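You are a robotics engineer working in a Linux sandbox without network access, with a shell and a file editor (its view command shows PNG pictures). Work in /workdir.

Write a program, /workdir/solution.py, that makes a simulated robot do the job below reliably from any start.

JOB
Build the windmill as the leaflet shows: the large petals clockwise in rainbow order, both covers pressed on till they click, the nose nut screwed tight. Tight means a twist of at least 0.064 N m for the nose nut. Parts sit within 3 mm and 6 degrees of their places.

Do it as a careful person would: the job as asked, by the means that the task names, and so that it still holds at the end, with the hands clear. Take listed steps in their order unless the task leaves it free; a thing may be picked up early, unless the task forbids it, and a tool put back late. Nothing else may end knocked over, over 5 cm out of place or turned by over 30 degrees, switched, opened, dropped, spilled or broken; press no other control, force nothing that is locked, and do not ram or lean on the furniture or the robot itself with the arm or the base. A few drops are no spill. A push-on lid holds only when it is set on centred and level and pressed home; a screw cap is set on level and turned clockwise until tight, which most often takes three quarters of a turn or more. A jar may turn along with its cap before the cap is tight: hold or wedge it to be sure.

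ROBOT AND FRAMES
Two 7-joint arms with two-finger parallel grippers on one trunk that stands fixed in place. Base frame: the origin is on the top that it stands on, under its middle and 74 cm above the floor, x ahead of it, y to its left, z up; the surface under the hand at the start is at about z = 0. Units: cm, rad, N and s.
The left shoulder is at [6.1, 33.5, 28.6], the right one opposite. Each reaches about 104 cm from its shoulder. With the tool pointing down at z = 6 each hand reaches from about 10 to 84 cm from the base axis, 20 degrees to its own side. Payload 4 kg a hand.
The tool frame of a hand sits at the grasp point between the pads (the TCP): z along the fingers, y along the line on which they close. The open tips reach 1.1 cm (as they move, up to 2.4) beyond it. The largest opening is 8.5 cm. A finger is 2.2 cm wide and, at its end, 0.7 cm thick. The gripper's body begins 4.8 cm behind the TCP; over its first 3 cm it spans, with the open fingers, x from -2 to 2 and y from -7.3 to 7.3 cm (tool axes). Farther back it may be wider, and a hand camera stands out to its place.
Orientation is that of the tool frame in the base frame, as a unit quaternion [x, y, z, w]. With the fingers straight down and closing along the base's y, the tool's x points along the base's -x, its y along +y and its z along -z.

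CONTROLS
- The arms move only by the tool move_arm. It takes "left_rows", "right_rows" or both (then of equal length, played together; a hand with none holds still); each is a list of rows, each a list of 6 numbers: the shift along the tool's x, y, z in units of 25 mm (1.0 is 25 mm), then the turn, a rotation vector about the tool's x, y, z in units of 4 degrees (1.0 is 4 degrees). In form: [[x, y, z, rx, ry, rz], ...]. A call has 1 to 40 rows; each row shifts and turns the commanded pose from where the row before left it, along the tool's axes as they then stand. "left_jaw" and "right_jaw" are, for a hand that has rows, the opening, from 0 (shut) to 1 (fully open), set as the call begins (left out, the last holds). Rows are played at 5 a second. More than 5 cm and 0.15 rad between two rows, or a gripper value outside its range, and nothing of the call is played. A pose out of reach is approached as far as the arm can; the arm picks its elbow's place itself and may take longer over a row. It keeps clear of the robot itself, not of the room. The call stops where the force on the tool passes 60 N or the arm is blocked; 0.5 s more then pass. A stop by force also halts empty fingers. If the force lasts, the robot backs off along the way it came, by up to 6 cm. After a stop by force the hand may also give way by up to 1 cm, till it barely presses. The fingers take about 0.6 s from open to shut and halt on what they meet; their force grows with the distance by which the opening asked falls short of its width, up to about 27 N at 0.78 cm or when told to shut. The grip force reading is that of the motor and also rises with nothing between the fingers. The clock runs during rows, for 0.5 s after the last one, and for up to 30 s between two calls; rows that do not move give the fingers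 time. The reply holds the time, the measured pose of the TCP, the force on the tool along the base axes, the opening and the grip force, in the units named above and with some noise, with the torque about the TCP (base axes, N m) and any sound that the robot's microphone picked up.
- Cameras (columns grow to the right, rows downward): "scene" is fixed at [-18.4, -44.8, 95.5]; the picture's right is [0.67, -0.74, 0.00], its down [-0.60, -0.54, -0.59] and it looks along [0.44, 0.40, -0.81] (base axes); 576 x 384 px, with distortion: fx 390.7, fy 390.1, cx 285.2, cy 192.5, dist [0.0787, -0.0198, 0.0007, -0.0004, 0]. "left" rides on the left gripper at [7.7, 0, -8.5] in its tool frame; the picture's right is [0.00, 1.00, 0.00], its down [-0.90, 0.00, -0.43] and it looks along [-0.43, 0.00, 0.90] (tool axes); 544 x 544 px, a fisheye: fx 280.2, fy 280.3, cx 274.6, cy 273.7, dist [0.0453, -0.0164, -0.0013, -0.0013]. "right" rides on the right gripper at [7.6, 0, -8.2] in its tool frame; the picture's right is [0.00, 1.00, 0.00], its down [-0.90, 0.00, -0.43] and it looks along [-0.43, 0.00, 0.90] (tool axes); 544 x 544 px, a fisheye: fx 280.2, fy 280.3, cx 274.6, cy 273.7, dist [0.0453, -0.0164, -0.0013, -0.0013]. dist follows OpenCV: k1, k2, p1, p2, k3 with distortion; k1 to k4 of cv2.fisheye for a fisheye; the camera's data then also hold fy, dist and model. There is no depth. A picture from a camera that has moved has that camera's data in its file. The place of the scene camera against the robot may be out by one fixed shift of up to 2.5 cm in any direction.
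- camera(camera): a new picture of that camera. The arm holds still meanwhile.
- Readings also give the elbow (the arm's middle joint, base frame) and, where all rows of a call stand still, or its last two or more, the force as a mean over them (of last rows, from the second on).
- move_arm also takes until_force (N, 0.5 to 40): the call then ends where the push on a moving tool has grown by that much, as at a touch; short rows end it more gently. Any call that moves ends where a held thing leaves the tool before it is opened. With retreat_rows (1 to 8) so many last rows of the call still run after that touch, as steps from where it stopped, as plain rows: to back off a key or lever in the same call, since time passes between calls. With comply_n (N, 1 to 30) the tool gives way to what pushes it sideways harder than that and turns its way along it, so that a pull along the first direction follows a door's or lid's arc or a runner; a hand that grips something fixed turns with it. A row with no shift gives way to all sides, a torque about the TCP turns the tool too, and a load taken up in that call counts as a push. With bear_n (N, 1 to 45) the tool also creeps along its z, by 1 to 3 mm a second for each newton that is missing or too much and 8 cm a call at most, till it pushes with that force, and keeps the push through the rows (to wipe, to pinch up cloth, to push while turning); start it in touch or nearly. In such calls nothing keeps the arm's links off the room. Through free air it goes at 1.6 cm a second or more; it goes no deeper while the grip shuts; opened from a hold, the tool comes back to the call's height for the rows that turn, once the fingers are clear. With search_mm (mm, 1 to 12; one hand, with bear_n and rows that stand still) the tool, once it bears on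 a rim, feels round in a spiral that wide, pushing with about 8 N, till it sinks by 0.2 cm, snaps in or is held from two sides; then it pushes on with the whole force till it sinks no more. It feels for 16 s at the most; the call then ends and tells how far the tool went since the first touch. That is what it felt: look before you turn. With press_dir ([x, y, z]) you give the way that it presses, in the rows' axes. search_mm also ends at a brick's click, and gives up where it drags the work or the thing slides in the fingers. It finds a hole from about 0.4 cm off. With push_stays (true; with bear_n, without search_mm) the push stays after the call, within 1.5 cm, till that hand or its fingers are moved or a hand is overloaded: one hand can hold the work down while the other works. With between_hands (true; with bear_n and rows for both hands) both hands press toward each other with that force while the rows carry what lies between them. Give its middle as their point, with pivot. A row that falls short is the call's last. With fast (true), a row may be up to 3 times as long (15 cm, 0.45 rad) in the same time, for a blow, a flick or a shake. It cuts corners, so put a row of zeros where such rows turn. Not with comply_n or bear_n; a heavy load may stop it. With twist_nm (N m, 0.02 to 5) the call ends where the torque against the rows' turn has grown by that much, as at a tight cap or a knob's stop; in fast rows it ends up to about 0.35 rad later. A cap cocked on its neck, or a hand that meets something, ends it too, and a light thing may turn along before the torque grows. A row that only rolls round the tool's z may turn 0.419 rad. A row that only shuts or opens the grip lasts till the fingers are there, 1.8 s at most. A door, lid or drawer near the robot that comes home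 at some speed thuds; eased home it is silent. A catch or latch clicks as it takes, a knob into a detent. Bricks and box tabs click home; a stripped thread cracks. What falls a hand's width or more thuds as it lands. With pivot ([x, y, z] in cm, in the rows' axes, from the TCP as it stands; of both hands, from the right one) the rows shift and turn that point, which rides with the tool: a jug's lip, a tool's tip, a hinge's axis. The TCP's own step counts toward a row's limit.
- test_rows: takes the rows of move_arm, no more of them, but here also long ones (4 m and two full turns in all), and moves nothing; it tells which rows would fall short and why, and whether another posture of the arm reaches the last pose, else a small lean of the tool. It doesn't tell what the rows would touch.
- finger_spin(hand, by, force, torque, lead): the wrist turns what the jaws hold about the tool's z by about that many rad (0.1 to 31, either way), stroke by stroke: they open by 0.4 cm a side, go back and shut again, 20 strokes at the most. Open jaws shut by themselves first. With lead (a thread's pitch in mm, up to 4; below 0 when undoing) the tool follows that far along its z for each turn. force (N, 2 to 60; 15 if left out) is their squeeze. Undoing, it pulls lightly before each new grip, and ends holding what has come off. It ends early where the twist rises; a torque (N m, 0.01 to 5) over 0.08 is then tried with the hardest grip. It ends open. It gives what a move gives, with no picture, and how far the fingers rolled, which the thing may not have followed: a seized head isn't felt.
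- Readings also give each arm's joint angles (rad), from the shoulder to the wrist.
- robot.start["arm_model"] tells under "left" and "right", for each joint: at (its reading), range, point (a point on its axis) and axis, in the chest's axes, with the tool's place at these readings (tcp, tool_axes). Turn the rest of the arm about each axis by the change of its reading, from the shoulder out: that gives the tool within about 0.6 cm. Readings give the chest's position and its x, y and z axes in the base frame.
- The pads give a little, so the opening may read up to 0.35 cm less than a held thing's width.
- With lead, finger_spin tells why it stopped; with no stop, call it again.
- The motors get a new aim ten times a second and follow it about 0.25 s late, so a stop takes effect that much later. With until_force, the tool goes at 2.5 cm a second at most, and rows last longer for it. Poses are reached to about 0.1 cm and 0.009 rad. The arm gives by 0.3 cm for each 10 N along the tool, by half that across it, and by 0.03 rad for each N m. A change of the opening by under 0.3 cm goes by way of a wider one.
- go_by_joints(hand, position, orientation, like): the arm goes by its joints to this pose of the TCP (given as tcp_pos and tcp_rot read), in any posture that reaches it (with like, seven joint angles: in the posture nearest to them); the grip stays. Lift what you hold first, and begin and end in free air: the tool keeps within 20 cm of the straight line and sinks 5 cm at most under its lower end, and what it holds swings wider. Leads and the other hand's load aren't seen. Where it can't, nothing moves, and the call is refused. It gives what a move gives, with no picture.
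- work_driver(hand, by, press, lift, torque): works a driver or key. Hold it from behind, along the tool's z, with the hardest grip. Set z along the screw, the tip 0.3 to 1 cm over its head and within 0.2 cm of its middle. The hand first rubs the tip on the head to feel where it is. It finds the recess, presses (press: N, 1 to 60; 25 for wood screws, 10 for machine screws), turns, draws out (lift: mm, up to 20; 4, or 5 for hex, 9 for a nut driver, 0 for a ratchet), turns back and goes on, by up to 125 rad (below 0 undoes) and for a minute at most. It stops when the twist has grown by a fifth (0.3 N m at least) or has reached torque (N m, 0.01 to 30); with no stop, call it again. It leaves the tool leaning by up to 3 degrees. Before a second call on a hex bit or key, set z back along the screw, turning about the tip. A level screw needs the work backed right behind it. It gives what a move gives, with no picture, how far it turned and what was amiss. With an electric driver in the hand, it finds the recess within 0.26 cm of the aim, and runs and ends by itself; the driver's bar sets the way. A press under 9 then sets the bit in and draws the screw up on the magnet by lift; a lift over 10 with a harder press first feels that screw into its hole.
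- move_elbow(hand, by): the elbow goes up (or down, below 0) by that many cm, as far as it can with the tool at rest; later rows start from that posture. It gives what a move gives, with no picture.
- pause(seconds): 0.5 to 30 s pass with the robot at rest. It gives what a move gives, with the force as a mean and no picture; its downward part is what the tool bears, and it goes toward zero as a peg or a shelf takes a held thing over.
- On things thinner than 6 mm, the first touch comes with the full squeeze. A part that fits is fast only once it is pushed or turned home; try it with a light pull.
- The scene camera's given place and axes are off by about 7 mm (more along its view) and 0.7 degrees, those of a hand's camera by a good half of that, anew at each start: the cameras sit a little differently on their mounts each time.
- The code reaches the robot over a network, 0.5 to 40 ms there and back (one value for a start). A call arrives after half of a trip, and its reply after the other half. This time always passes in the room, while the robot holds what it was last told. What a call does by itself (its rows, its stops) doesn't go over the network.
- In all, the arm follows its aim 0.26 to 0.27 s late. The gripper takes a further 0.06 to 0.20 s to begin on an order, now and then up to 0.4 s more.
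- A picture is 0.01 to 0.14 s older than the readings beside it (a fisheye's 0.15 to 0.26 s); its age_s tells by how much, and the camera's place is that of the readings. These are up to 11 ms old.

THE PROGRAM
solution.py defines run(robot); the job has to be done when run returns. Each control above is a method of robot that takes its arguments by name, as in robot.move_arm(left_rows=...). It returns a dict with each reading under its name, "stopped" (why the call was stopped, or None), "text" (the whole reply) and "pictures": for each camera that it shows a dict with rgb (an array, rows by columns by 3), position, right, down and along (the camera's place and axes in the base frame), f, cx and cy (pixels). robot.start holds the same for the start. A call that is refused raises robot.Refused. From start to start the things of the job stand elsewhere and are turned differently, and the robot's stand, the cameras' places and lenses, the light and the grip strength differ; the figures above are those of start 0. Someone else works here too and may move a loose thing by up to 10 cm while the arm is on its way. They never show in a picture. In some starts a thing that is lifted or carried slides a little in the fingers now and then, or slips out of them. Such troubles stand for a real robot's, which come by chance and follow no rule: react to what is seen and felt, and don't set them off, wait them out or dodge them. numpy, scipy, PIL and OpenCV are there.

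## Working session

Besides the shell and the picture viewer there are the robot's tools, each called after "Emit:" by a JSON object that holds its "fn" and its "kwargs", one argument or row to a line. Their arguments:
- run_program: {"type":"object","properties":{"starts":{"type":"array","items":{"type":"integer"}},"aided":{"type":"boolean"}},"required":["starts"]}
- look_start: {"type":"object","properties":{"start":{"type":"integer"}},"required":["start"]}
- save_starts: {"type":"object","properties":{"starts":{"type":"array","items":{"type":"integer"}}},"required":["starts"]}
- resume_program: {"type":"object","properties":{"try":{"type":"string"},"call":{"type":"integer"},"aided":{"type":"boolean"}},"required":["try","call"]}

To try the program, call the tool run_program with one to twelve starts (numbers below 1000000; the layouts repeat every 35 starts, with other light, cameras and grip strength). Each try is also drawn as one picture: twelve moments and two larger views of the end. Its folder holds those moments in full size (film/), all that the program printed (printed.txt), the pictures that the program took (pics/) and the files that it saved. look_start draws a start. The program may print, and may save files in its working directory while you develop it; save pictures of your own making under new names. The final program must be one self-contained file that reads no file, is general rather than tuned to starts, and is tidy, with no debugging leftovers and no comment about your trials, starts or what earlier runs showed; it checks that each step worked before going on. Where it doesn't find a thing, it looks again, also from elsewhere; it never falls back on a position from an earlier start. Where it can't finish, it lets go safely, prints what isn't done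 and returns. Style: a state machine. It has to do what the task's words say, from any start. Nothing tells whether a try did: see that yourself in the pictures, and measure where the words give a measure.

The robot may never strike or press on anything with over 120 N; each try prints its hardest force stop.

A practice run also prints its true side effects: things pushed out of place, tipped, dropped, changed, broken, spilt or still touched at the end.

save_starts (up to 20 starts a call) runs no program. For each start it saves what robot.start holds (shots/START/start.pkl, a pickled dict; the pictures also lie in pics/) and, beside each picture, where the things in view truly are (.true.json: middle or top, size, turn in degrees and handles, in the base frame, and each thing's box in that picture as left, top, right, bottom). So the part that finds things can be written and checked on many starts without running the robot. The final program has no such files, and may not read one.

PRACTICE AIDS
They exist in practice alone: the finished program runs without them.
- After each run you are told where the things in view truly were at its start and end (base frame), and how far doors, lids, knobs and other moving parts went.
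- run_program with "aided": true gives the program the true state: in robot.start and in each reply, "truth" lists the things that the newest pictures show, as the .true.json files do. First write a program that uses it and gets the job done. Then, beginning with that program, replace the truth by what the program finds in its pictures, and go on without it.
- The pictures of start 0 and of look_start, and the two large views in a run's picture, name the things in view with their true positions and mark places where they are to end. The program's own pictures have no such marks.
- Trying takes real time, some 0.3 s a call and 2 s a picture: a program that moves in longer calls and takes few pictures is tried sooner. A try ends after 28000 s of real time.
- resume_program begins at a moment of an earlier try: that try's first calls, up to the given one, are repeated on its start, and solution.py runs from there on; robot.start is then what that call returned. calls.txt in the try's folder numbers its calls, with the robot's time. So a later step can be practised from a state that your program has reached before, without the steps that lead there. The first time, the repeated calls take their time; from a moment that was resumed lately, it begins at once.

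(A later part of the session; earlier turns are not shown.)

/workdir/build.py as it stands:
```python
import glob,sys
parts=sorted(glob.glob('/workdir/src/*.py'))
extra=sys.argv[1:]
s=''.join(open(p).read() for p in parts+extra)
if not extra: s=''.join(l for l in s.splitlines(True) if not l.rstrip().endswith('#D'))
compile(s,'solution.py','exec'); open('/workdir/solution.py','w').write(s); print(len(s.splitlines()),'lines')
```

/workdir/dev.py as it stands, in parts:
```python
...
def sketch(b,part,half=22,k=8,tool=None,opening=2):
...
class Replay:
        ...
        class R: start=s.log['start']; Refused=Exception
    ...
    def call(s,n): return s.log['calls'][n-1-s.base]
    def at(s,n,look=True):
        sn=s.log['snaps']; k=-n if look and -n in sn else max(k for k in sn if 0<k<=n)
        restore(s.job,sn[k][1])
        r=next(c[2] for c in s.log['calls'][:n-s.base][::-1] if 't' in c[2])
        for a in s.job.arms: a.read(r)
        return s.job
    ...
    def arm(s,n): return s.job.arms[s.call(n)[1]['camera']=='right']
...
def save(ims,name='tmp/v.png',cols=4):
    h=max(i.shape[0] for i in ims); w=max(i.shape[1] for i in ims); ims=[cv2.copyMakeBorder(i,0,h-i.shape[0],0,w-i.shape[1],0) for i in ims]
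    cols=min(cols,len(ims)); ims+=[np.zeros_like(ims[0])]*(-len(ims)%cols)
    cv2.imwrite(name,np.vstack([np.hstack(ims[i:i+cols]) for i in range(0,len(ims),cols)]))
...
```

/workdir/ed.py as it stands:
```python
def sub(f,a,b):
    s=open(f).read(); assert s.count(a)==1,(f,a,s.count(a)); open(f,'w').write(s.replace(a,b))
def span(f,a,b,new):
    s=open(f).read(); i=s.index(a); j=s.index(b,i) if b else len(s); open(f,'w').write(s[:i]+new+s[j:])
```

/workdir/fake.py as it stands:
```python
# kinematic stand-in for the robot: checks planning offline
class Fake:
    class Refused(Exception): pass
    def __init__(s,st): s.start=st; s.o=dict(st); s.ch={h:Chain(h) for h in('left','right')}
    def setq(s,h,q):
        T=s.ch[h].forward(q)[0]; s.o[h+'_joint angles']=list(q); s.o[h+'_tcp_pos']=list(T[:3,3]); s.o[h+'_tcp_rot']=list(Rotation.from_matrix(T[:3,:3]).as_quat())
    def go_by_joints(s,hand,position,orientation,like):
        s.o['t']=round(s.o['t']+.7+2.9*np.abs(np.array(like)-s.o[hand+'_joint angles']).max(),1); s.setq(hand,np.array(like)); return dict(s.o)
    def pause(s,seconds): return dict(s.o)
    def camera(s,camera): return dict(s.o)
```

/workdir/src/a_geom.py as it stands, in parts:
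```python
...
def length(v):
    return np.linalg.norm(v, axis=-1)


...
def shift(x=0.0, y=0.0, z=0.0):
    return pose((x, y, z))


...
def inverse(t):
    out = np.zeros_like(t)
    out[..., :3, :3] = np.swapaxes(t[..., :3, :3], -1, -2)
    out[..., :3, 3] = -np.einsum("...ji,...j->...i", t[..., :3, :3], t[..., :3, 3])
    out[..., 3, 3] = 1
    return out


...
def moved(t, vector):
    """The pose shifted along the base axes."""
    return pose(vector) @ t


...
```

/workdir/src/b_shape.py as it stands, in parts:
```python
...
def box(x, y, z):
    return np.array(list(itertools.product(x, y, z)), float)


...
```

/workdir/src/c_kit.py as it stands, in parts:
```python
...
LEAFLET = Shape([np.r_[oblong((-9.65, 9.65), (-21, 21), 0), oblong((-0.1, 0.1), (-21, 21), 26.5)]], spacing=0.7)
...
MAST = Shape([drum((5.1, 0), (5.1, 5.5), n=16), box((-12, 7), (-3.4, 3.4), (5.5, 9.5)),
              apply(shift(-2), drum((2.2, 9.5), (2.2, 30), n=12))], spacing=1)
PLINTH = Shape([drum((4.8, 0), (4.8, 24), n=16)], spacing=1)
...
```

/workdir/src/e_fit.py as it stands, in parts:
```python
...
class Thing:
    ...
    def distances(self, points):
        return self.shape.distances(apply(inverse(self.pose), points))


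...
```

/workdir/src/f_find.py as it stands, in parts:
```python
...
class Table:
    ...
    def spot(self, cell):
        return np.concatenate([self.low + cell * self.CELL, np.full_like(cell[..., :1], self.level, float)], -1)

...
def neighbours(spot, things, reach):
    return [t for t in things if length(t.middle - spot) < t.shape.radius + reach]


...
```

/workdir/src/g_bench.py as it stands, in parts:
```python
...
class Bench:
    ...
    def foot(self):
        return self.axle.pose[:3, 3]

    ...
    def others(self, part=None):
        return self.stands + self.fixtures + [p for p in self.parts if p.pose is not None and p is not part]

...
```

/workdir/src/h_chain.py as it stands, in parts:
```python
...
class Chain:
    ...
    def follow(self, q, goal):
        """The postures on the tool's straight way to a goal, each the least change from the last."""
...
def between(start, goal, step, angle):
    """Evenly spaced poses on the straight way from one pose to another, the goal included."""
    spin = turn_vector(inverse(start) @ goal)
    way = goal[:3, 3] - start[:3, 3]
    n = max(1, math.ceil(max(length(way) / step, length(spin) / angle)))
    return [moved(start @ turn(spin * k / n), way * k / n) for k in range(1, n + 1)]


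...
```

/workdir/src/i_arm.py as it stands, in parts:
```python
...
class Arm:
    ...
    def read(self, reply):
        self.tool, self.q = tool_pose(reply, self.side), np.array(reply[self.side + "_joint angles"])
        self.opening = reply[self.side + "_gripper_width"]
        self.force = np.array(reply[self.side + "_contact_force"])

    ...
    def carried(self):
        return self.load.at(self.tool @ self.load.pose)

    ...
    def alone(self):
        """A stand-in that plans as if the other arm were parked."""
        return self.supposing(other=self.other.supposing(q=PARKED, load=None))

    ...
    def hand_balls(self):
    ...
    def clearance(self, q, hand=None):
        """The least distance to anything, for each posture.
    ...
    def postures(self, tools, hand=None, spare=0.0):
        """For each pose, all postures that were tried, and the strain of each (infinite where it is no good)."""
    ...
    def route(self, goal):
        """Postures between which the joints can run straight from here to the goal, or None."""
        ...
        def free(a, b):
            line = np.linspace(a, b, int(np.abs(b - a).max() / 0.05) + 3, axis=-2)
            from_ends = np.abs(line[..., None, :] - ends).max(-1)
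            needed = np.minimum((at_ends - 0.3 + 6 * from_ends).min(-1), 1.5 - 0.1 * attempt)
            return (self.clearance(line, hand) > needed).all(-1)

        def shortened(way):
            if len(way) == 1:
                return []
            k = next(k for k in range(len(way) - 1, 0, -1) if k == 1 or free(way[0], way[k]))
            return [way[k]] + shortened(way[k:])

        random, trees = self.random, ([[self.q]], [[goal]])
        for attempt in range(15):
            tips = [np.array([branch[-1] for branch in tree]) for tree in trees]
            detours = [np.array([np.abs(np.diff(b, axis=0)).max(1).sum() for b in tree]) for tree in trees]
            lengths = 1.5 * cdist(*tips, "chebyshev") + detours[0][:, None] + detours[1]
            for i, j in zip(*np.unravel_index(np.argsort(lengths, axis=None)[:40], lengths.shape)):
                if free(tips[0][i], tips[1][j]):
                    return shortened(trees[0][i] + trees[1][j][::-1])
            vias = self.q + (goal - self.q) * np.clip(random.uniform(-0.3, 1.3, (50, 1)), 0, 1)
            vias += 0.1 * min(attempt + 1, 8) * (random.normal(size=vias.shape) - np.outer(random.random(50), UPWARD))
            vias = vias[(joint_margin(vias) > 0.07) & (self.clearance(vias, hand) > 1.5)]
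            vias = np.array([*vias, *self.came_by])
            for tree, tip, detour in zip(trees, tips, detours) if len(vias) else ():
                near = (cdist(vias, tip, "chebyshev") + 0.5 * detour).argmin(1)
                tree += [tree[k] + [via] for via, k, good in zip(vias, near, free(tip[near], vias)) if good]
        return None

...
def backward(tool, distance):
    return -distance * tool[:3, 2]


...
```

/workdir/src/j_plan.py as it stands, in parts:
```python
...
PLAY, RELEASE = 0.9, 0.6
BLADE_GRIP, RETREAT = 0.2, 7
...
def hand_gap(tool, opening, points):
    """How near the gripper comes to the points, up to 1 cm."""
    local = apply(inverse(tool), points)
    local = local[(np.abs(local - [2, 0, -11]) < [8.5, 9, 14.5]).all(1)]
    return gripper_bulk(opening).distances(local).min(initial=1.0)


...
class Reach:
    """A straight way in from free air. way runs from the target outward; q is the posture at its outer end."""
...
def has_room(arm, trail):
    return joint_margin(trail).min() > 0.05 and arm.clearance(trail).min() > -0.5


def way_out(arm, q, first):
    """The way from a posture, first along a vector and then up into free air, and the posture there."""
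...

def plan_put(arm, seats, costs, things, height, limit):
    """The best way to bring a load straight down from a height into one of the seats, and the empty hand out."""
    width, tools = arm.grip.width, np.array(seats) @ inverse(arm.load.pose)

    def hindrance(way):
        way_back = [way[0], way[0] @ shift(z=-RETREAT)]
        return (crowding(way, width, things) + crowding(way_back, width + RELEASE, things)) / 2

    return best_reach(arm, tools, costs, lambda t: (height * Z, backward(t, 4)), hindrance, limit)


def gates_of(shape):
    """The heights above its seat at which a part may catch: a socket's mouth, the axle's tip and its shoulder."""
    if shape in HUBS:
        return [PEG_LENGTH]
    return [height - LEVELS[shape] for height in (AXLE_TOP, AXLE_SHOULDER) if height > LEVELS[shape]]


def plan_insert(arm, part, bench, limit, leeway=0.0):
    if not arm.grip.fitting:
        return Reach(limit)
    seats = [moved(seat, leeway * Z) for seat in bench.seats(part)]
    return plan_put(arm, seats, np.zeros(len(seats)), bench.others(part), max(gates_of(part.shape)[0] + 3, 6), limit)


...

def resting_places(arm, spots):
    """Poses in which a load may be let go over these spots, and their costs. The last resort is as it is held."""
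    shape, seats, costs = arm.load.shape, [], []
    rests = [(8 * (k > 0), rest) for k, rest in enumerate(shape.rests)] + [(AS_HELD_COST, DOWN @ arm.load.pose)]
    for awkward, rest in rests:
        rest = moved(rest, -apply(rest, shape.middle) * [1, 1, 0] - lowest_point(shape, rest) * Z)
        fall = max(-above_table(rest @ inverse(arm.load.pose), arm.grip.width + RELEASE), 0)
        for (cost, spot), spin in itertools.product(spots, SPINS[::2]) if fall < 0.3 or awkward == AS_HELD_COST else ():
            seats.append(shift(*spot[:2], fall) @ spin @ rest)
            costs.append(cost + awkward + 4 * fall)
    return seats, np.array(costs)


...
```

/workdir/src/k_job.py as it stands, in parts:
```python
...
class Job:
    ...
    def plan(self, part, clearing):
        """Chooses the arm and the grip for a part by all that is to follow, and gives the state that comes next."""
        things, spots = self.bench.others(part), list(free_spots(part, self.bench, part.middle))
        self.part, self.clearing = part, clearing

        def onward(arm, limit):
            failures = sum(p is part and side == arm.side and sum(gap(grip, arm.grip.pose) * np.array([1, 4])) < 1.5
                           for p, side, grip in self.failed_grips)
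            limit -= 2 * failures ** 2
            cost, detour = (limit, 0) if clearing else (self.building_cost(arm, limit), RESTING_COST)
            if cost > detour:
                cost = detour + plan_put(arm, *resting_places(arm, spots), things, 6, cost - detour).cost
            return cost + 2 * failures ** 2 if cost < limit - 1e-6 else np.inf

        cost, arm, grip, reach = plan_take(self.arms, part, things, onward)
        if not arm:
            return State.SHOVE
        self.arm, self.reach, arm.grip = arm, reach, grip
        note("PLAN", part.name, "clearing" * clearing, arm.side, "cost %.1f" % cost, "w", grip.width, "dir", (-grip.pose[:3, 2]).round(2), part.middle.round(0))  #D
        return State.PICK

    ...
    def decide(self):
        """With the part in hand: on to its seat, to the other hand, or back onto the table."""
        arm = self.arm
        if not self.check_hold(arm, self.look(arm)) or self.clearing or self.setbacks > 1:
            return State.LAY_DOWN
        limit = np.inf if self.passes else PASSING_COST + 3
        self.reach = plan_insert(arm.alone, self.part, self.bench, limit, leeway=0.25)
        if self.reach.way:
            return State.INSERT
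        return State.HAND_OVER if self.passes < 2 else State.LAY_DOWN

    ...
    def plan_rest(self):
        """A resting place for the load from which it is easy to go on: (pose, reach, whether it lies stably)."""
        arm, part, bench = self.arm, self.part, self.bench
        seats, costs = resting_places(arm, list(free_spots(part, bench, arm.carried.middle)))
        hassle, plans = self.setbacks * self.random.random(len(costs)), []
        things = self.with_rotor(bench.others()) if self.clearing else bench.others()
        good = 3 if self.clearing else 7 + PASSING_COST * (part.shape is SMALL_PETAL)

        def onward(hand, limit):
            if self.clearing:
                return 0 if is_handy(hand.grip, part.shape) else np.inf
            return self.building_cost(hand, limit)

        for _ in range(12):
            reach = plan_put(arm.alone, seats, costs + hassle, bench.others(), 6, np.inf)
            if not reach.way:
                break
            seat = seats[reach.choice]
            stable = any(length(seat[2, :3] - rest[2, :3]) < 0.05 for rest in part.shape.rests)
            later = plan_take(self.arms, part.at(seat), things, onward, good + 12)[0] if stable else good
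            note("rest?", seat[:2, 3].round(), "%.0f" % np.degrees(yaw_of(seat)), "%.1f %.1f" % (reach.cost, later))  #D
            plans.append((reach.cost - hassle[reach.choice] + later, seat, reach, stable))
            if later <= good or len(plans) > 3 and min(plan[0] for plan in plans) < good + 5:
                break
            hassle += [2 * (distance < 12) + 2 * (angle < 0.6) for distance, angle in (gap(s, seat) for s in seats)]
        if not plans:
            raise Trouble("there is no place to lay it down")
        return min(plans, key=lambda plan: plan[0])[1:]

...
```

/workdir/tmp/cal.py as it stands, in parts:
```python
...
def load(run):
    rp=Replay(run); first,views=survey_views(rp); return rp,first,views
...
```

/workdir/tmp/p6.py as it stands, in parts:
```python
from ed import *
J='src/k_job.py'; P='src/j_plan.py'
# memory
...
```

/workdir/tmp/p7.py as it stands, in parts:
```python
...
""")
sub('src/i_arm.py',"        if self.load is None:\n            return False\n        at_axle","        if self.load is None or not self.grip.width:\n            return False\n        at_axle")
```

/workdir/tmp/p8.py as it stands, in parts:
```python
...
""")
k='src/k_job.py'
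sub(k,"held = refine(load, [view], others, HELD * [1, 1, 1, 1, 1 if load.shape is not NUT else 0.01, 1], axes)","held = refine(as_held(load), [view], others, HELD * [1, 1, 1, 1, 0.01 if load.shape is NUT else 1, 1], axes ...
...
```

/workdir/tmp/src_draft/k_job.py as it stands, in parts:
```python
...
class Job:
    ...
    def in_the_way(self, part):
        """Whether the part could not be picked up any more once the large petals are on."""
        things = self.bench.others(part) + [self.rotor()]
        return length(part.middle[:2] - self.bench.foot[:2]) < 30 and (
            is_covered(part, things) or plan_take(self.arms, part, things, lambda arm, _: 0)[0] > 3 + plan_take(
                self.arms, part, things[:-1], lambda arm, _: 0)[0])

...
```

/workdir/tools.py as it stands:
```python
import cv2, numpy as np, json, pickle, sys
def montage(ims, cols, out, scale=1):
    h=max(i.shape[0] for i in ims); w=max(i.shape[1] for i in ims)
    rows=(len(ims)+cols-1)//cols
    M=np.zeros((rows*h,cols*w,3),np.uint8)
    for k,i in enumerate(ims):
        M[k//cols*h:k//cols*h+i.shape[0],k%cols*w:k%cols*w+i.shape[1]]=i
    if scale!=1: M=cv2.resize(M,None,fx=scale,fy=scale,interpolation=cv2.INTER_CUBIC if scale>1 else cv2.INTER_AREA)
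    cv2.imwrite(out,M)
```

```bash
cd /workdir && cat > tmp/t42.py <<'E'
exec(open('dev.py').read())
rp=Replay('031_start35')
for n in (218,222):
    job=rp.at(n); a=job.arm; b=job.bench; p=job.part
    seats=[moved(s,.25*Z) for s in b.seats(p)]; tools=np.array(seats)@inverse(a.load.pose); w=a.grip.width
    for t in tools:
        print(t.round(2))
        for way,ww in (([t,moved(t,6*Z)],w),([t,t@shift(z=-RETREAT)],w+RELEASE)):
            ts=[way[0]]+between(way[0],way[1],1.5,.1)
            print(n,[(th.name,[round(float(hand_gap(x,ww,th.cloud)),2) for x in ts]) for th in neighbours(t[:3,3],b.others(p),20) if min(hand_gap(x,ww,th.cloud) for x in ts)<1])
        q,st=a.alone.postures([t]); 
        for j in np.argsort(st[0])[:5]:
            print(st[0,j], way_out(a.alone,q[0,j],6*Z)[0] is not None, has_room(a.alone,a.chain.follow(q[0,j],moved(t,backward(t,4)))))
E
python3 tmp/t42.py
```

```text
[[-0.38  0.88  0.28 30.66]
 [ 0.71  0.47 -0.52 -3.55]
 [-0.59  0.   -0.81  9.64]
 [ 0.    0.    0.    1.  ]]
218 [('axle', [0.67, 0.66, 0.75, 0.75, 0.82]), ('large hub', [0.46, 0.81, 1.0, 1.0, 1.0])]
218 [('axle', [0.45, 0.46, 0.83, 1.0, 1.0, 1.0]), ('large hub', [0.25, 0.84, 1.0, 1.0, 1.0, 1.0])]
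1.370640923853514 True False
1.4448396613828585 True False
1.5375705775240214 True True
1.646980863266549 True True
1.7666883401138964 True True
[[-0.37  0.89  0.28 30.66]
 [ 0.71  0.46 -0.54 -3.51]
 [-0.6   0.   -0.8   9.61]
 [ 0.    0.    0.    1.  ]]
222 [('axle', [0.7, 0.68, 0.74, 0.74, 0.8]), ('large hub', [0.43, 0.77, 1.0, 1.0, 1.0])]
222 [('axle', [0.44, 0.45, 0.86, 1.0, 1.0, 1.0]), ('large hub', [0.21, 0.79, 1.0, 1.0, 1.0, 1.0])]
1.5299412402345458 True False
1.6227849455340773 True False
1.7319643713847483 True False
1.851404848716772 True False
1.9769450449960595 True False
```

```bash
cd /workdir && cat > tmp/e1.py <<'E'
from ed import *
f='src/j_plan.py'
sub(f,'''def plan_put(arm, seats, costs, things, height, limit):''','''def plan_put(arm, seats, costs, things, height, limit, retreat=4):''')
sub(f,'''lambda t: (height * Z, backward(t, 4)), hindrance, limit)''','''lambda t: (height * Z, backward(t, retreat)), hindrance, limit)''')
span(f,'def plan_insert(','def resting_places(','''def plan_insert(arm, part, bench, limit, in_hand=False):
    """The way to build a load in. Once it is in hand less room will do, as it never sits quite as was planned."""
    if not arm.grip.fitting:
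        return Reach(limit)
    seats = [moved(seat, 0.25 * in_hand * Z) for seat in bench.seats(part)]
    height = max(gates_of(part.shape)[0] + 3, 6)
    return plan_put(arm, seats, np.zeros(len(seats)), bench.others(part), height, limit, 2 if in_hand else 4)


def free_spots(arm, part, bench, near):
    """Spots in an arm's reach with room for a part, spread over both sides of the windmill, as (cost, spot)."""
    spots = box(np.arange(14, 62, 3), bench.foot[1] + np.arange(-51, 52, 3), [1])
    spots = spots[np.abs(length(spots[:, :2] - arm.chain.shoulder[:2]) - 48) < 22]
    room = np.min([t.distances(spots) - 4 * (t.shape in (LEAFLET, PLINTH, MAST)) for t in bench.others(part)], 0)
    keep_off = [(bench.foot, 18)] + [(spot, 4) for spot in bench.shunned]
    room = np.min([room] + [length(spots[:, :2] - spot[:2]) - by for spot, by in keep_off], 0) - part.shape.radius
    costs = 0.08 * length(spots - near) + np.maximum(4.5 - room, 0) + 30 * np.maximum(1.5 - room, 0)
    for side in (spots[:, 1] > bench.foot[1], spots[:, 1] <= bench.foot[1]):
        left = np.where(side, costs, np.inf)
        for _ in range(4 * side.any()):
            best = left.argmin()
            yield costs[best], spots[best]
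            left += 6 * (length(spots - spots[best]) < 9)
            left[best] += 100


''')
f='src/k_job.py'
sub(f,'''        things, spots = self.bench.others(part), list(free_spots(part, self.bench, part.middle))
''','''        things = self.bench.others(part)
        spots = {arm.side: list(free_spots(arm, part, self.bench, part.middle)) for arm in self.arms}
''')
sub(f,'*resting_places(arm, spots), things, 6','*resting_places(arm, spots[arm.side]), things, 6')
sub(f,'list(free_spots(part, bench, arm.carried.middle))','list(free_spots(arm, part, bench, arm.carried.middle))')
sub(f,'limit, leeway=0.25)','limit, in_hand=True)')
E
cat ed.py; PYTHONPATH=. python3 tmp/e1.py; grep -n "def resting_places" -B3 -A3 src/j_plan.py; cat > tmp/t42.py <<'E'
exec(open('dev.py').read())
rp=Replay('031_start35')
for n in (218,222,226,230):
    job=rp.at(n); a=job.arm; b=job.bench; p=job.part
    print(plan_insert(a.alone,p,b,np.inf,True).cost)
print(b.foot, [(round(float(c),1),s[:2].round()) for c,s in free_spots(a,p,b,a.carried.middle)])
print(job.plan_rest())
save([sketch(b,b.axle,half=60,k=7)])
E
python3 tmp/t42.py
```

```text
def sub(f,a,b):
    s=open(f).read(); assert s.count(a)==1,(f,a,s.count(a)); open(f,'w').write(s.replace(a,b))
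def span(f,a,b,new):
    s=open(f).read(); i=s.index(a); j=s.index(b,i) if b else len(s); open(f,'w').write(s[:i]+new+s[j:])
322-            left[best] += 100
323-
324-
325:def resting_places(arm, spots):
326-    """Poses in which a load may be let go over these spots, and their costs. The last resort is as it is held."""
327-    shape, seats, costs = arm.load.shape, [], []
328-    rests = [(8 * (k > 0), rest) for k, rest in enumerate(shape.rests)] + [(AS_HELD_COST, DOWN @ arm.load.pose)]
3.8542608470267465
4.297334502711508
4.317564447278385
4.3221773492112465
[33.992 -2.992 -0.   ] [(14.2, array([44., 48.])), (19.6, array([44., 45.])), (30.5, array([44., 39.])), (25.1, array([44., 42.])), (7.5, array([ 14., -18.])), (23.8, array([ 23., -30.])), (26.3, array([ 17., -21.])), (51.0, array([ 20., -30.]))]
    rest? [ 10. -21.] 34 7.7 5.3
(array([[  0.847,  -0.508,  -0.157,  10.196],
       [  0.489,   0.629,   0.604, -20.513],
       [ -0.208,  -0.589,   0.781,   1.595],
       [  0.   ,   0.   ,   0.   ,   1.   ]]), Reach(cost=np.float64(7.710756125684567), choice=np.int64(49), way=[array([[  0.49 ,  -0.854,  -0.173,  10.208],
       [ -0.872,  -0.48 ,  -0.099, -19.188],
       [  0.002,   0.2  ,  -0.98 ,   4.903],
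       [  0.   ,   0.   ,   0.   ,   1.   ]]), array([[  0.49 ,  -0.854,  -0.173,  10.208],
       [ -0.872,  -0.48 ,  -0.099, -19.188],
       [  0.002,   0.2  ,  -0.98 ,  10.903],
       [  0.   ,   0.   ,   0.   ,   1.   ]]), array([[  0.49 ,  -0.854,  -0.173,  10.208],
       [ -0.872,  -0.48 ,  -0.099, -19.188],
       [  0.002,   0.2  ,  -0.98 ,  13.903],
       [  0.   ,   0.   ,   0.   ,   1.   ]])], q=array([ 1.397,  0.624,  0.034,  1.576, -0.271,  0.896, -0.148])), True)
```

View /workdir/tmp/v.png

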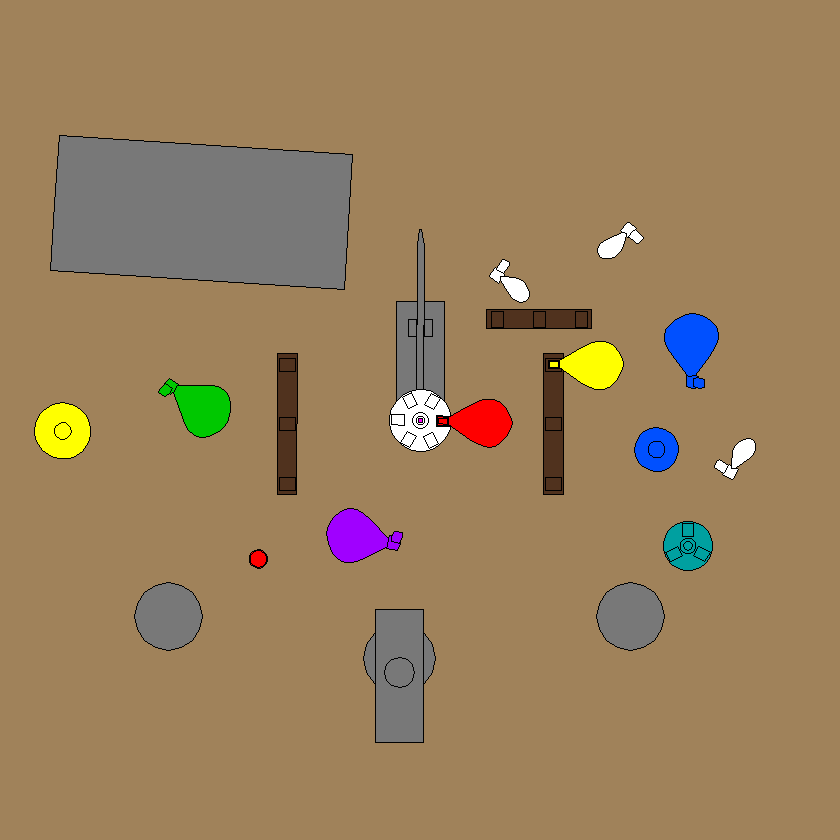

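```bash
cd /workdir && cat > tmp/e1.py <<'E'
from ed import *
f='src/j_plan.py'
sub(f,'''    spots = spots[np.abs(length(spots[:, :2] - arm.chain.shoulder[:2]) - 48) < 22]
''','''    out_of_reach = np.maximum(np.abs(length(spots[:, :2] - arm.chain.shoulder[:2]) - 48) - 22, 0)
''')
sub(f,'''        left = np.where(side, costs, np.inf)
        for _ in range(4 * side.any()):
''','''        left = np.where(side, costs + 2 * out_of_reach, np.inf)
        for _ in range(4):
''')
sub(f,"left[best] += 100","left[best] = np.inf")
E
PYTHONPATH=. python3 tmp/e1.py; python3 tmp/t42.py | head -6 | cut -c1-400; grep -n "no free way" -B6 runs/031_start40/notes.txt | cut -c1-200
```

```text
3.8542608470267465
4.297334502711508
4.317564447278385
4.3221773492112465
[33.992 -2.992 -0.   ] [(14.2, array([44., 48.])), (6.9, array([20., 48.])), (7.6, array([26., 39.])), (5.2, array([23., 27.])), (7.5, array([ 14., -18.])), (23.8, array([ 23., -30.])), (26.3, array([ 17., -21.])), (4.7, array([ 14., -54.]))]
    rest? [ 10. -21.] 34 7.7 5.3
27-[118 252] rest? [ 61. -13.] 161 2.0 0.7
28-[121 261] rest True [-0.13 0.12 0.02 0. 0. -0.01]
29-[125 265] PLAN nose nut clearing right cost 2.9 w 2.6 dir [-0. -0. 1.] [40. 6. 1.]
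30-[133 282] confirm 0.57 293 0.54 [-0.01 -0.08 0. 0. 0. -0.03]
31-[139 289] shut 2.59 of 2.6
32-[143 293] hold [0.65 0.05 0. ] True 0.77 2.59
33:[148 303] TROUBLE the left arm has no free way
```

```bash
cd /workdir && sed -n 32,42p runs/031_start40/notes.txt | cut -c1-200; cat > tmp/t43.py <<'E'
exec(open('dev.py').read())
rp=Replay('031_start40')
for n in range(141,156):
    c=rp.call(n); print(n,c[0],{k:(np.round(v,2).tolist() if k in('like','position') else v) for k,v in c[1].items() if k in('hand','like','camera','position')}, c[2].get('left_joint angles'))
job=rp.at(148); L,R=job.arms
print(L.q,R.q,R.load, L.clearance(L.q,L.hand_balls()), L.clearance(L.parked,L.hand_balls()), L.parked)
for s in range(5):
    L.random=np.random.default_rng(s); t=time.time(); r=L.route(L.parked); print(r and len(r), time.time()-t)
E
python3 tmp/t43.py
```

```text
[143 293] hold [0.65 0.05 0. ] True 0.77 2.59
[148 303] TROUBLE the left arm has no free way
[148 303] RECOVER
[152 309] hold [0.67 0.04 0. ] False 0.76 2.59
[152 309] LAY_DOWN
[152 309] rest? [ 56. -21.] -90 2.8 0.1
[158 328] rest True [ 0.03 -0.02 0.04 0. 0. -0. ]
[162 332] PLAN large hub  right cost 1.3 w 2.2 dir [ 0.41 -0. 0.91] [33. 40. 2.]
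[170 347] confirm 0.81 1345 0.83 [-0.02 -0.02 0. 0. -0. 0. ]
[176 354] shut 2.12 of 2.2
[180 358] hold [0.58 0.01 0.01] False 0.58 2.12
141 move_arm {} [0.054, -0.298, 0.017, 0.997, 0.038, 1.204, 2.482]
142 pause {} [0.054, -0.298, 0.017, 0.997, 0.038, 1.204, 2.482]
143 camera {'camera': 'right'} None
144 go_by_joints {'hand': 'left', 'position': [23.95, 10.32, 51.91], 'like': [1.07, -0.5, -0.07, 1.75, 0.26, 1.23, 1.82]} [1.072, -0.503, -0.07, 1.756, 0.26, 1.232, 1.824]
145 go_by_joints {'hand': 'left', 'position': [13.47, -4.09, 23.47], 'like': [1.36, 0.23, -0.19, 1.87, 0.26, 1.04, 1.16]} [1.306, 0.237, -0.26, 1.862, 0.279, 1.047, 1.14]
146 go_by_joints {'hand': 'left', 'position': [28.36, 1.39, 21.24], 'like': [1.52, 0.45, -0.0, 1.96, 0.82, 1.18, 0.76]} [1.511, 0.449, -0.009, 1.958, 0.819, 1.18, 0.761]
147 pause {} [1.511, 0.449, -0.01, 1.958, 0.819, 1.18, 0.761]
148 camera {'camera': 'left'} None
149 move_arm {} [1.511, 0.449, -0.01, 1.958, 0.819, 1.18, 0.761]
150 move_arm {} [1.511, 0.449, -0.01, 1.958, 0.819, 1.18, 0.761]
151 pause {} [1.511, 0.449, -0.01, 1.958, 0.819, 1.18, 0.761]
152 camera {'camera': 'right'} None
153 go_by_joints {'hand': 'left', 'position': [26.57, 9.05, 32.9], 'like': [0.94, 0.05, -0.48, 1.91, 0.59, 1.38, 0.87]} [0.96, 0.051, -0.461, 1.908, 0.59, 1.375, 0.878]
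154 go_by_joints {'hand': 'left', 'position': [24.8, 16.88, 45.06], 'like': [0.71, -0.18, -0.57, 1.71, 0.52, 1.7, 0.51]} [0.719, -0.183, -0.564, 1.71, 0.515, 1.695, 0.518]
155 go_by_joints {'hand': 'left', 'position': [43.1, 32.9, 82.81], 'like': [0.0, -0.3, 0.0, 1.0, 0.0, 1.2, 0.76]} [0.01, -0.3, 0.007, 0.997, 0.002, 1.203, 0.761]
[ 1.511  0.449 -0.01   1.958  0.819  1.18   0.761] [ 0.848  0.71  -0.017  1.555  0.021  0.878  0.384] Thing(name='nose nut', shape=<__main__.Shape object at 0x7f3ef5da8170>, colour=5, pose=array([[ 0.259,  0.966, -0.   ,  0.016],
       [ 0.966, -0.259, -0.   , -0.   ],
       [-0.   , -0.   , -1.   ,  2.48 ],
       [ 0.   ,  0.   ,  0.   ,  1.   ]])) 2.720049890750179 21.75676671821243 [ 0.    -0.3    0.     1.     0.     1.2    0.761]
None 1.1954588890075684
None 1.174250602722168
3 0.9459328651428223
None 1.1157562732696533
3 0.36049461364746094
```

```bash
cd /workdir && cat > tmp/e1.py <<'E'
from ed import *
f='src/i_arm.py'
sub(f,'''        random, trees = self.random, ([[self.q]], [[goal]])
        for attempt in range(15):
''','''        random, trees, retraced = self.random, ([[self.q]], [[goal]]), [self.q]
        for attempt in range(15):
            for via in self.came_by[::-1][len(retraced) - 1:] if attempt else ():
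                if not free(retraced[-1], via):
                    break
                retraced = retraced + [via]
                trees[0].append(retraced)
''')
sub(f,'''            vias = np.array([*vias, *self.came_by])
''','')
E
PYTHONPATH=. python3 tmp/e1.py; cat >> tmp/t43.py <<'E'
L.came_by=[np.array(x) for x in ([0.054, -0.298, 0.017, 0.997, 0.038, 1.204, 2.482],[1.07, -0.5, -0.07, 1.75, 0.26, 1.23, 1.82],[1.36, 0.23, -0.19, 1.87, 0.26, 1.04, 1.16])]
for s in range(5):
    L.random=np.random.default_rng(s); t=time.time(); r=L.route(L.parked); print(r and len(r), time.time()-t)
w=[L.q]+L.came_by[::-1]
for a,b in zip(w,w[1:]): print(L.clearance(np.linspace(a,b,20),L.hand_balls()).round(1))
E
python3 tmp/t43.py | tail -13
```

```text
None 1.1186060905456543
None 1.0360240936279297
3 0.8707072734832764
None 1.0739374160766602
3 0.3502082824707031
None 1.063011646270752
None 1.039891004562378
3 0.9516243934631348
None 1.03920316696167
3 0.3336341381072998
[2.7 2.8 2.8 2.8 2.9 2.9 2.9 2.9 2.9 2.9 2.9 2.9 2.9 2.9 2.9 2.9 2.9 2.8 2.4 2. ]
[2.  2.5 3.  3.5 3.9 4.4 4.9 5.  4.5 4.2 3.4 2.8 2.1 1.8 1.9 2.4 3.  3.5 4.4 4.3]
[ 4.3  5.2  5.6  6.2  7.3  8.7  9.8 10.7 11.7 12.6 13.6 14.5 15.4 16.3 17.2 18.1 18.9 19.6 20.4 21.1]
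```

```bash
cd /workdir && cat > tmp/e1.py <<'E'
from ed import *
f='src/i_arm.py'
sub(f,'''        random, trees, retraced = self.random, ([[self.q]], [[goal]]), [self.q]
        for attempt in range(15):
            for via in self.came_by[::-1][len(retraced) - 1:] if attempt else ():
                if not free(retraced[-1], via):
                    break
                retraced = retraced + [via]
                trees[0].append(retraced)
''','''        random, trees = self.random, ([[self.q]], [[goal]])
        for attempt in range(15):
''')
sub(f,'''            for tree, tip, detour in zip(trees, tips, detours) if len(vias)''','''            vias = np.array([*vias, *self.came_by])
            for tree, tip, detour in zip(trees, tips, detours) if len(vias)''')
sub(f,'lengths = 1.5 * cdist(*tips, "chebyshev")','lengths = max(1.5, attempt - 2) * cdist(*tips, "chebyshev")')
E
PYTHONPATH=. python3 tmp/e1.py; python3 tmp/t43.py | tail -13
```

```text
2 0.357252836227417
None 0.949901819229126
3 0.3469998836517334
3 0.311798095703125
3 0.31659722328186035
3 0.3667576313018799
3 0.38170313835144043
3 0.31327128410339355
3 0.2937345504760742
3 0.3272371292114258
[2.7 2.8 2.8 2.8 2.9 2.9 2.9 2.9 2.9 2.9 2.9 2.9 2.9 2.9 2.9 2.9 2.9 2.8 2.4 2. ]
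[2.  2.5 3.  3.5 3.9 4.4 4.9 5.  4.5 4.2 3.4 2.8 2.1 1.8 1.9 2.4 3.  3.5 4.4 4.3]
[ 4.3  5.2  5.6  6.2  7.3  8.7  9.8 10.7 11.7 12.6 13.6 14.5 15.4 16.3 17.2 18.1 18.9 19.6 20.4 21.1]
```

```bash
cd /workdir && cp tmp/harness_base.py harness.py && python3 build.py harness.py && wc -l solution.py && cp -r src tmp/src_032
```

```text
2749 lines
2749 solution.py
```

Emit:
{"fn": "run_program", "kwargs": {
  "starts": [35,37,38,41,43]
}}

```text
start 35: the program ran to its end; ended at 1455 s after 750 calls; force stops 0; side effects: none; picture: runs/032_start35/film.png
truly, at the start (base frame, cm): axle collar middle [25.2, 1.9, 0.7], turned 125.0 degrees; large hub middle [19.7, 33.6, 2.0], turned 82.0 degrees; large petal middle [41.2, 7.5, 1.2], turned -169.0 degrees; large petal middle [8.4, -14.9, 1.2], turned 14.0 degrees; large petal middle [41.9, -26.6, 2.9], turned -90.0 degrees; large petal middle [36.2, 29.1, 1.2], turned -125.0 degrees; large petal middle [30.4, -18.0, 2.3], turned -74.0 degrees; large petal middle [17.4, 5.1, 1.2], turned 80.0 degrees; small hub middle [16.1, -41.2, 2.0], turned -1.0 degrees; small petal middle [41.6, -13.5, 1.4], turned 106.0 degrees; small petal middle [59.1, -31.5, 1.4], turned 138.0 degrees; small petal middle [53.9, -16.2, 1.4], turned -124.0 degrees; large hub cover middle [32.6, 48.1, 0.8], turned 79.0 degrees; small hub cover middle [29.9, -36.7, 0.8], turned -118.0 degrees; nose nut middle [14.3, 20.1, 0.9], turned 147.0 degrees; leaflet middle [63.5, 28.2, 13.3], turned -94.0 degrees
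truly, at the end (base frame, cm): large hub middle [34.0, -3.0, 6.0], turned 89.0 degrees; large petal middle [33.7, -10.8, 6.4], turned -91.0 degrees; large petal middle [27.1, -6.6, 6.4], turned -151.0 degrees; large petal middle [27.4, 1.1, 6.4], turned 149.0 degrees; large petal middle [34.3, 4.8, 6.4], turned 89.0 degrees; large petal middle [40.9, 0.6, 6.4], turned 29.0 degrees; large petal middle [40.6, -7.2, 6.4], turned -31.0 degrees; small hub middle [34.0, -3.0, 11.1], turned -4.0 degrees; small petal middle [31.9, 1.3, 11.1], turned 116.0 degrees; small petal middle [38.8, -3.3, 11.1], turned -4.0 degrees; small petal middle [31.3, -7.0, 11.1], turned -124.0 degrees; large hub cover middle [34.0, -3.0, 8.3], turned -54.0 degrees; small hub cover middle [34.0, -3.0, 13.4], turned -88.0 degrees
The windmill is built.

start 37: the program ran to its end; ended at 1406 s after 735 calls; force stops 0; side effects: none; picture: runs/032_start37/film.png
truly, at the start (base frame, cm): axle collar middle [29.9, 22.9, 0.7], turned -13.0 degrees; large hub middle [20.6, 29.6, 2.0], turned 165.0 degrees; large petal middle [23.3, -6.0, 1.2], turned -83.0 degrees; large petal middle [16.5, -61.2, 1.2], turned 9.0 degrees; large petal middle [41.9, -36.6, 2.9], turned -90.0 degrees; large petal middle [45.2, 2.6, 1.4], turned 54.0 degrees; large petal middle [33.4, -36.6, 2.9], turned -90.0 degrees; large petal middle [40.9, 22.6, 1.2], turned 108.0 degrees; small hub middle [45.0, -57.5, 2.0], turned 34.0 degrees; small petal middle [68.1, -27.2, 1.4], turned -4.0 degrees; small petal middle [36.3, -22.8, 1.4], turned -157.0 degrees; small petal middle [58.7, -22.9, 1.4], turned -17.0 degrees; large hub cover middle [43.3, 37.0, 0.8], turned -155.0 degrees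; small hub cover middle [25.7, -49.3, 0.8], turned -168.0 degrees; nose nut middle [15.0, -14.5, 0.9], turned 37.0 degrees; leaflet middle [64.4, 12.5, 13.3], turned -92.0 degrees
truly, at the end (base frame, cm): large hub middle [34.0, -13.0, 6.0], turned -174.0 degrees; large petal middle [38.4, -19.4, 6.4], turned -54.0 degrees; large petal middle [30.7, -20.1, 6.4], turned -114.0 degrees; large petal middle [26.2, -13.7, 6.4], turned -174.0 degrees; large petal middle [29.5, -6.6, 6.4], turned 126.0 degrees; large petal middle [37.3, -5.9, 6.4], turned 66.0 degrees; large petal middle [41.8, -12.3, 6.4], turned 6.0 degrees; small hub middle [34.0, -13.0, 11.1], turned 110.0 degrees; small petal middle [38.7, -13.8, 11.1], turned -10.0 degrees; small petal middle [32.3, -8.6, 11.1], turned 110.0 degrees; small petal middle [31.0, -16.7, 11.1], turned -130.0 degrees; large hub cover middle [34.0, -13.0, 8.3], turned 110.0 degrees; small hub cover middle [34.0, -13.0, 13.4], turned -111.0 degrees; nose nut middle [34.0, -13.0, 15.2], turned 51.0 degrees
The windmill is built.

start 38: the program ran to its end; ended at 2069 s after 1055 calls; force stops 0; side effects: none; picture: runs/032_start38/film.png
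truly, at the start (base frame, cm): axle collar middle [28.0, 50.0, 0.7], turned -120.0 degrees; large hub middle [14.9, 66.9, 2.0], turned -6.0 degrees; large petal middle [17.1, 47.3, 1.2], turned 145.0 degrees; large petal middle [4.1, 13.5, 1.2], turned -57.0 degrees; large petal middle [19.1, 22.5, 1.2], turned -166.0 degrees; large petal middle [39.1, 46.7, 1.2], turned 125.0 degrees; large petal middle [27.6, -1.3, 1.6], turned 12.0 degrees; large petal middle [28.9, 33.4, 1.2], turned -8.0 degrees; small hub middle [29.7, -23.9, 2.0], turned -46.0 degrees; small petal middle [54.0, -3.5, 1.4], turned 90.0 degrees; small petal middle [49.6, -12.9, 1.4], turned 7.0 degrees; small petal middle [38.1, 8.8, 1.4], turned 179.0 degrees; large hub cover middle [31.6, 63.5, 0.8], turned -144.0 degrees; small hub cover middle [8.6, -15.7, 0.8], turned -152.0 degrees; nose nut middle [33.2, 15.4, 0.9], turned 17.0 degrees; windmill stick middle [42.1, 22.0, 8.0], turned -90.0 degrees
truly, at the end (base frame, cm): large hub middle [29.0, 22.0, 6.0], turned -79.0 degrees; large petal middle [21.6, 24.6, 6.4], turned 161.0 degrees; large petal middle [27.5, 29.7, 6.4], turned 101.0 degrees; large petal middle [34.9, 27.1, 6.4], turned 41.0 degrees; large petal middle [36.3, 19.4, 6.4], turned -19.0 degrees; large petal middle [30.4, 14.3, 6.4], turned -79.0 degrees; large petal middle [23.0, 16.9, 6.4], turned -139.0 degrees; small hub middle [29.0, 22.0, 11.1], turned -7.0 degrees; small petal middle [27.1, 26.4, 11.1], turned 113.0 degrees; small petal middle [33.7, 21.4, 11.1], turned -7.0 degrees; small petal middle [26.1, 18.1, 11.1], turned -127.0 degrees; large hub cover middle [29.0, 22.0, 8.3], turned 79.0 degrees; small hub cover middle [29.0, 22.0, 13.4], turned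 167.0 degrees; nose nut middle [29.0, 22.0, 15.2], turned 32.0 degrees
small petal 2: it has slipped out of the fingers
small petal 3: it has slipped out of the fingers
The windmill is built.

start 41: the program ran to its end; ended at 1540 s after 792 calls; force stops 0; side effects: none; picture: runs/032_start41/film.png
truly, at the start (base frame, cm): axle collar middle [18.0, 24.6, 0.7], turned 147.0 degrees; large hub middle [27.7, 33.8, 2.0], turned -139.0 degrees; large petal middle [30.8, 13.4, 1.4], turned -81.0 degrees; large petal middle [34.0, -40.5, 1.2], turned -8.0 degrees; large petal middle [7.2, -17.0, 1.2], turned 160.0 degrees; large petal middle [42.7, 16.1, 2.4], turned 98.0 degrees; large petal middle [47.0, -29.5, 1.5], turned -13.0 degrees; large petal middle [19.8, 4.1, 1.2], turned -125.0 degrees; small hub middle [20.8, -40.6, 2.0], turned -97.0 degrees; small petal middle [25.1, -12.4, 1.4], turned -51.0 degrees; small petal middle [57.6, -31.6, 1.4], turned -46.0 degrees; small petal middle [54.4, -39.0, 1.4], turned 26.0 degrees; large hub cover middle [42.6, 35.0, 0.8], turned -47.0 degrees; small hub cover middle [15.4, -51.2, 0.8], turned -175.0 degrees; nose nut middle [39.7, 5.5, 0.9], turned 114.0 degrees; leaflet middle [62.2, 24.0, 13.3], turned -88.0 degrees
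truly, at the end (base frame, cm): large hub middle [34.0, -3.0, 6.0], turned -150.0 degrees; large petal middle [33.9, -10.8, 6.4], turned -90.0 degrees; large petal middle [27.2, -6.8, 6.4], turned -150.0 degrees; large petal middle [27.2, 0.9, 6.4], turned 150.0 degrees; large petal middle [34.0, 4.8, 6.4], turned 90.0 degrees; large petal middle [40.8, 0.8, 6.4], turned 30.0 degrees; large petal middle [40.7, -7.0, 6.4], turned -30.0 degrees; small hub middle [33.9, -3.0, 11.1], turned -79.0 degrees; small petal middle [29.4, -1.5, 11.1], turned 161.0 degrees; small petal middle [37.5, 0.2, 11.1], turned 41.0 degrees; small petal middle [34.9, -7.7, 11.1], turned -79.0 degrees; large hub cover middle [34.0, -3.0, 8.3], turned -94.0 degrees; small hub cover middle [33.9, -3.0, 13.4], turned 52.0 degrees; nose nut middle [34.0, -3.0, 15.2], turned 120.0 degrees
collar: something is no longer where it was
The windmill is built.

start 43: the program ran to its end; ended at 1580 s after 873 calls; force stops 0; side effects: mill petal small is still touched; picture: runs/032_start43/film.png
truly, at the start (base frame, cm): axle collar middle [23.9, -6.2, 0.7], turned 60.0 degrees; large hub middle [20.8, 37.4, 2.0], turned 111.0 degrees; large petal middle [15.6, -9.5, 1.2], turned 87.0 degrees; large petal middle [21.5, -26.2, 1.5], turned -100.0 degrees; large petal middle [38.7, -18.4, 1.2], turned -17.0 degrees; large petal middle [38.8, 22.4, 1.2], turned -156.0 degrees; large petal middle [41.5, -30.3, 1.5], turned -16.0 degrees; large petal middle [22.6, 21.7, 1.2], turned -107.0 degrees; small hub middle [30.6, -46.0, 2.0], turned 171.0 degrees; small petal middle [52.2, -44.0, 1.4], turned -162.0 degrees; small petal middle [44.4, 5.1, 1.4], turned 130.0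 degrees; small petal middle [28.1, 4.8, 1.4], turned 67.0 degrees; large hub cover middle [38.4, 36.9, 0.8], turned 117.0 degrees; small hub cover middle [31.4, -61.2, 0.8], turned 134.0 degrees; nose nut middle [28.2, -13.8, 0.9], turned 142.0 degrees; leaflet middle [62.7, 19.2, 13.3], turned -91.0 degrees
truly, at the end (base frame, cm): large hub middle [34.0, -8.0, 6.0], turned 125.0 degrees; large petal middle [29.6, -1.6, 6.4], turned 125.0 degrees; large petal middle [37.4, -1.0, 6.4], turned 65.0 degrees; large petal middle [41.8, -7.4, 6.4], turned 5.0 degrees; large petal middle [38.4, -14.5, 6.4], turned -55.0 degrees; large petal middle [30.6, -15.1, 6.4], turned -115.0 degrees; large petal middle [26.2, -8.6, 6.4], turned -175.0 degrees; small hub middle [34.0, -8.0, 11.1], turned -142.0 degrees; small petal middle [43.1, -8.9, 16.1], turned -136.0 degrees; small petal middle [33.2, -3.3, 11.2], turned 101.0 degrees; small petal middle [38.4, -9.8, 11.1], turned -22.0 degrees; large hub cover middle [34.0, -8.0, 8.3], turned 125.0 degrees; small hub cover middle [31.4, -61.2, 0.8], turned 134.0 degrees; nose nut middle [32.0, -35.0, 0.9], turned 53.0 degrees; windmill stick middle [47.1, -8.0, 8.0], turned -90.0 degrees; leaflet middle [62.7, 19.2, 13.3], turned -91.0 degrees
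small petal 3: it has slipped out of the fingers
small petal 3: the fingers did not close on it as they should
small petal 3: it is not in sight
small petal 3: it is not in sight
small petal 3: something is no longer where it was
small petal 3: it is not in sight
small petal 3: there is no way to pick it up
```

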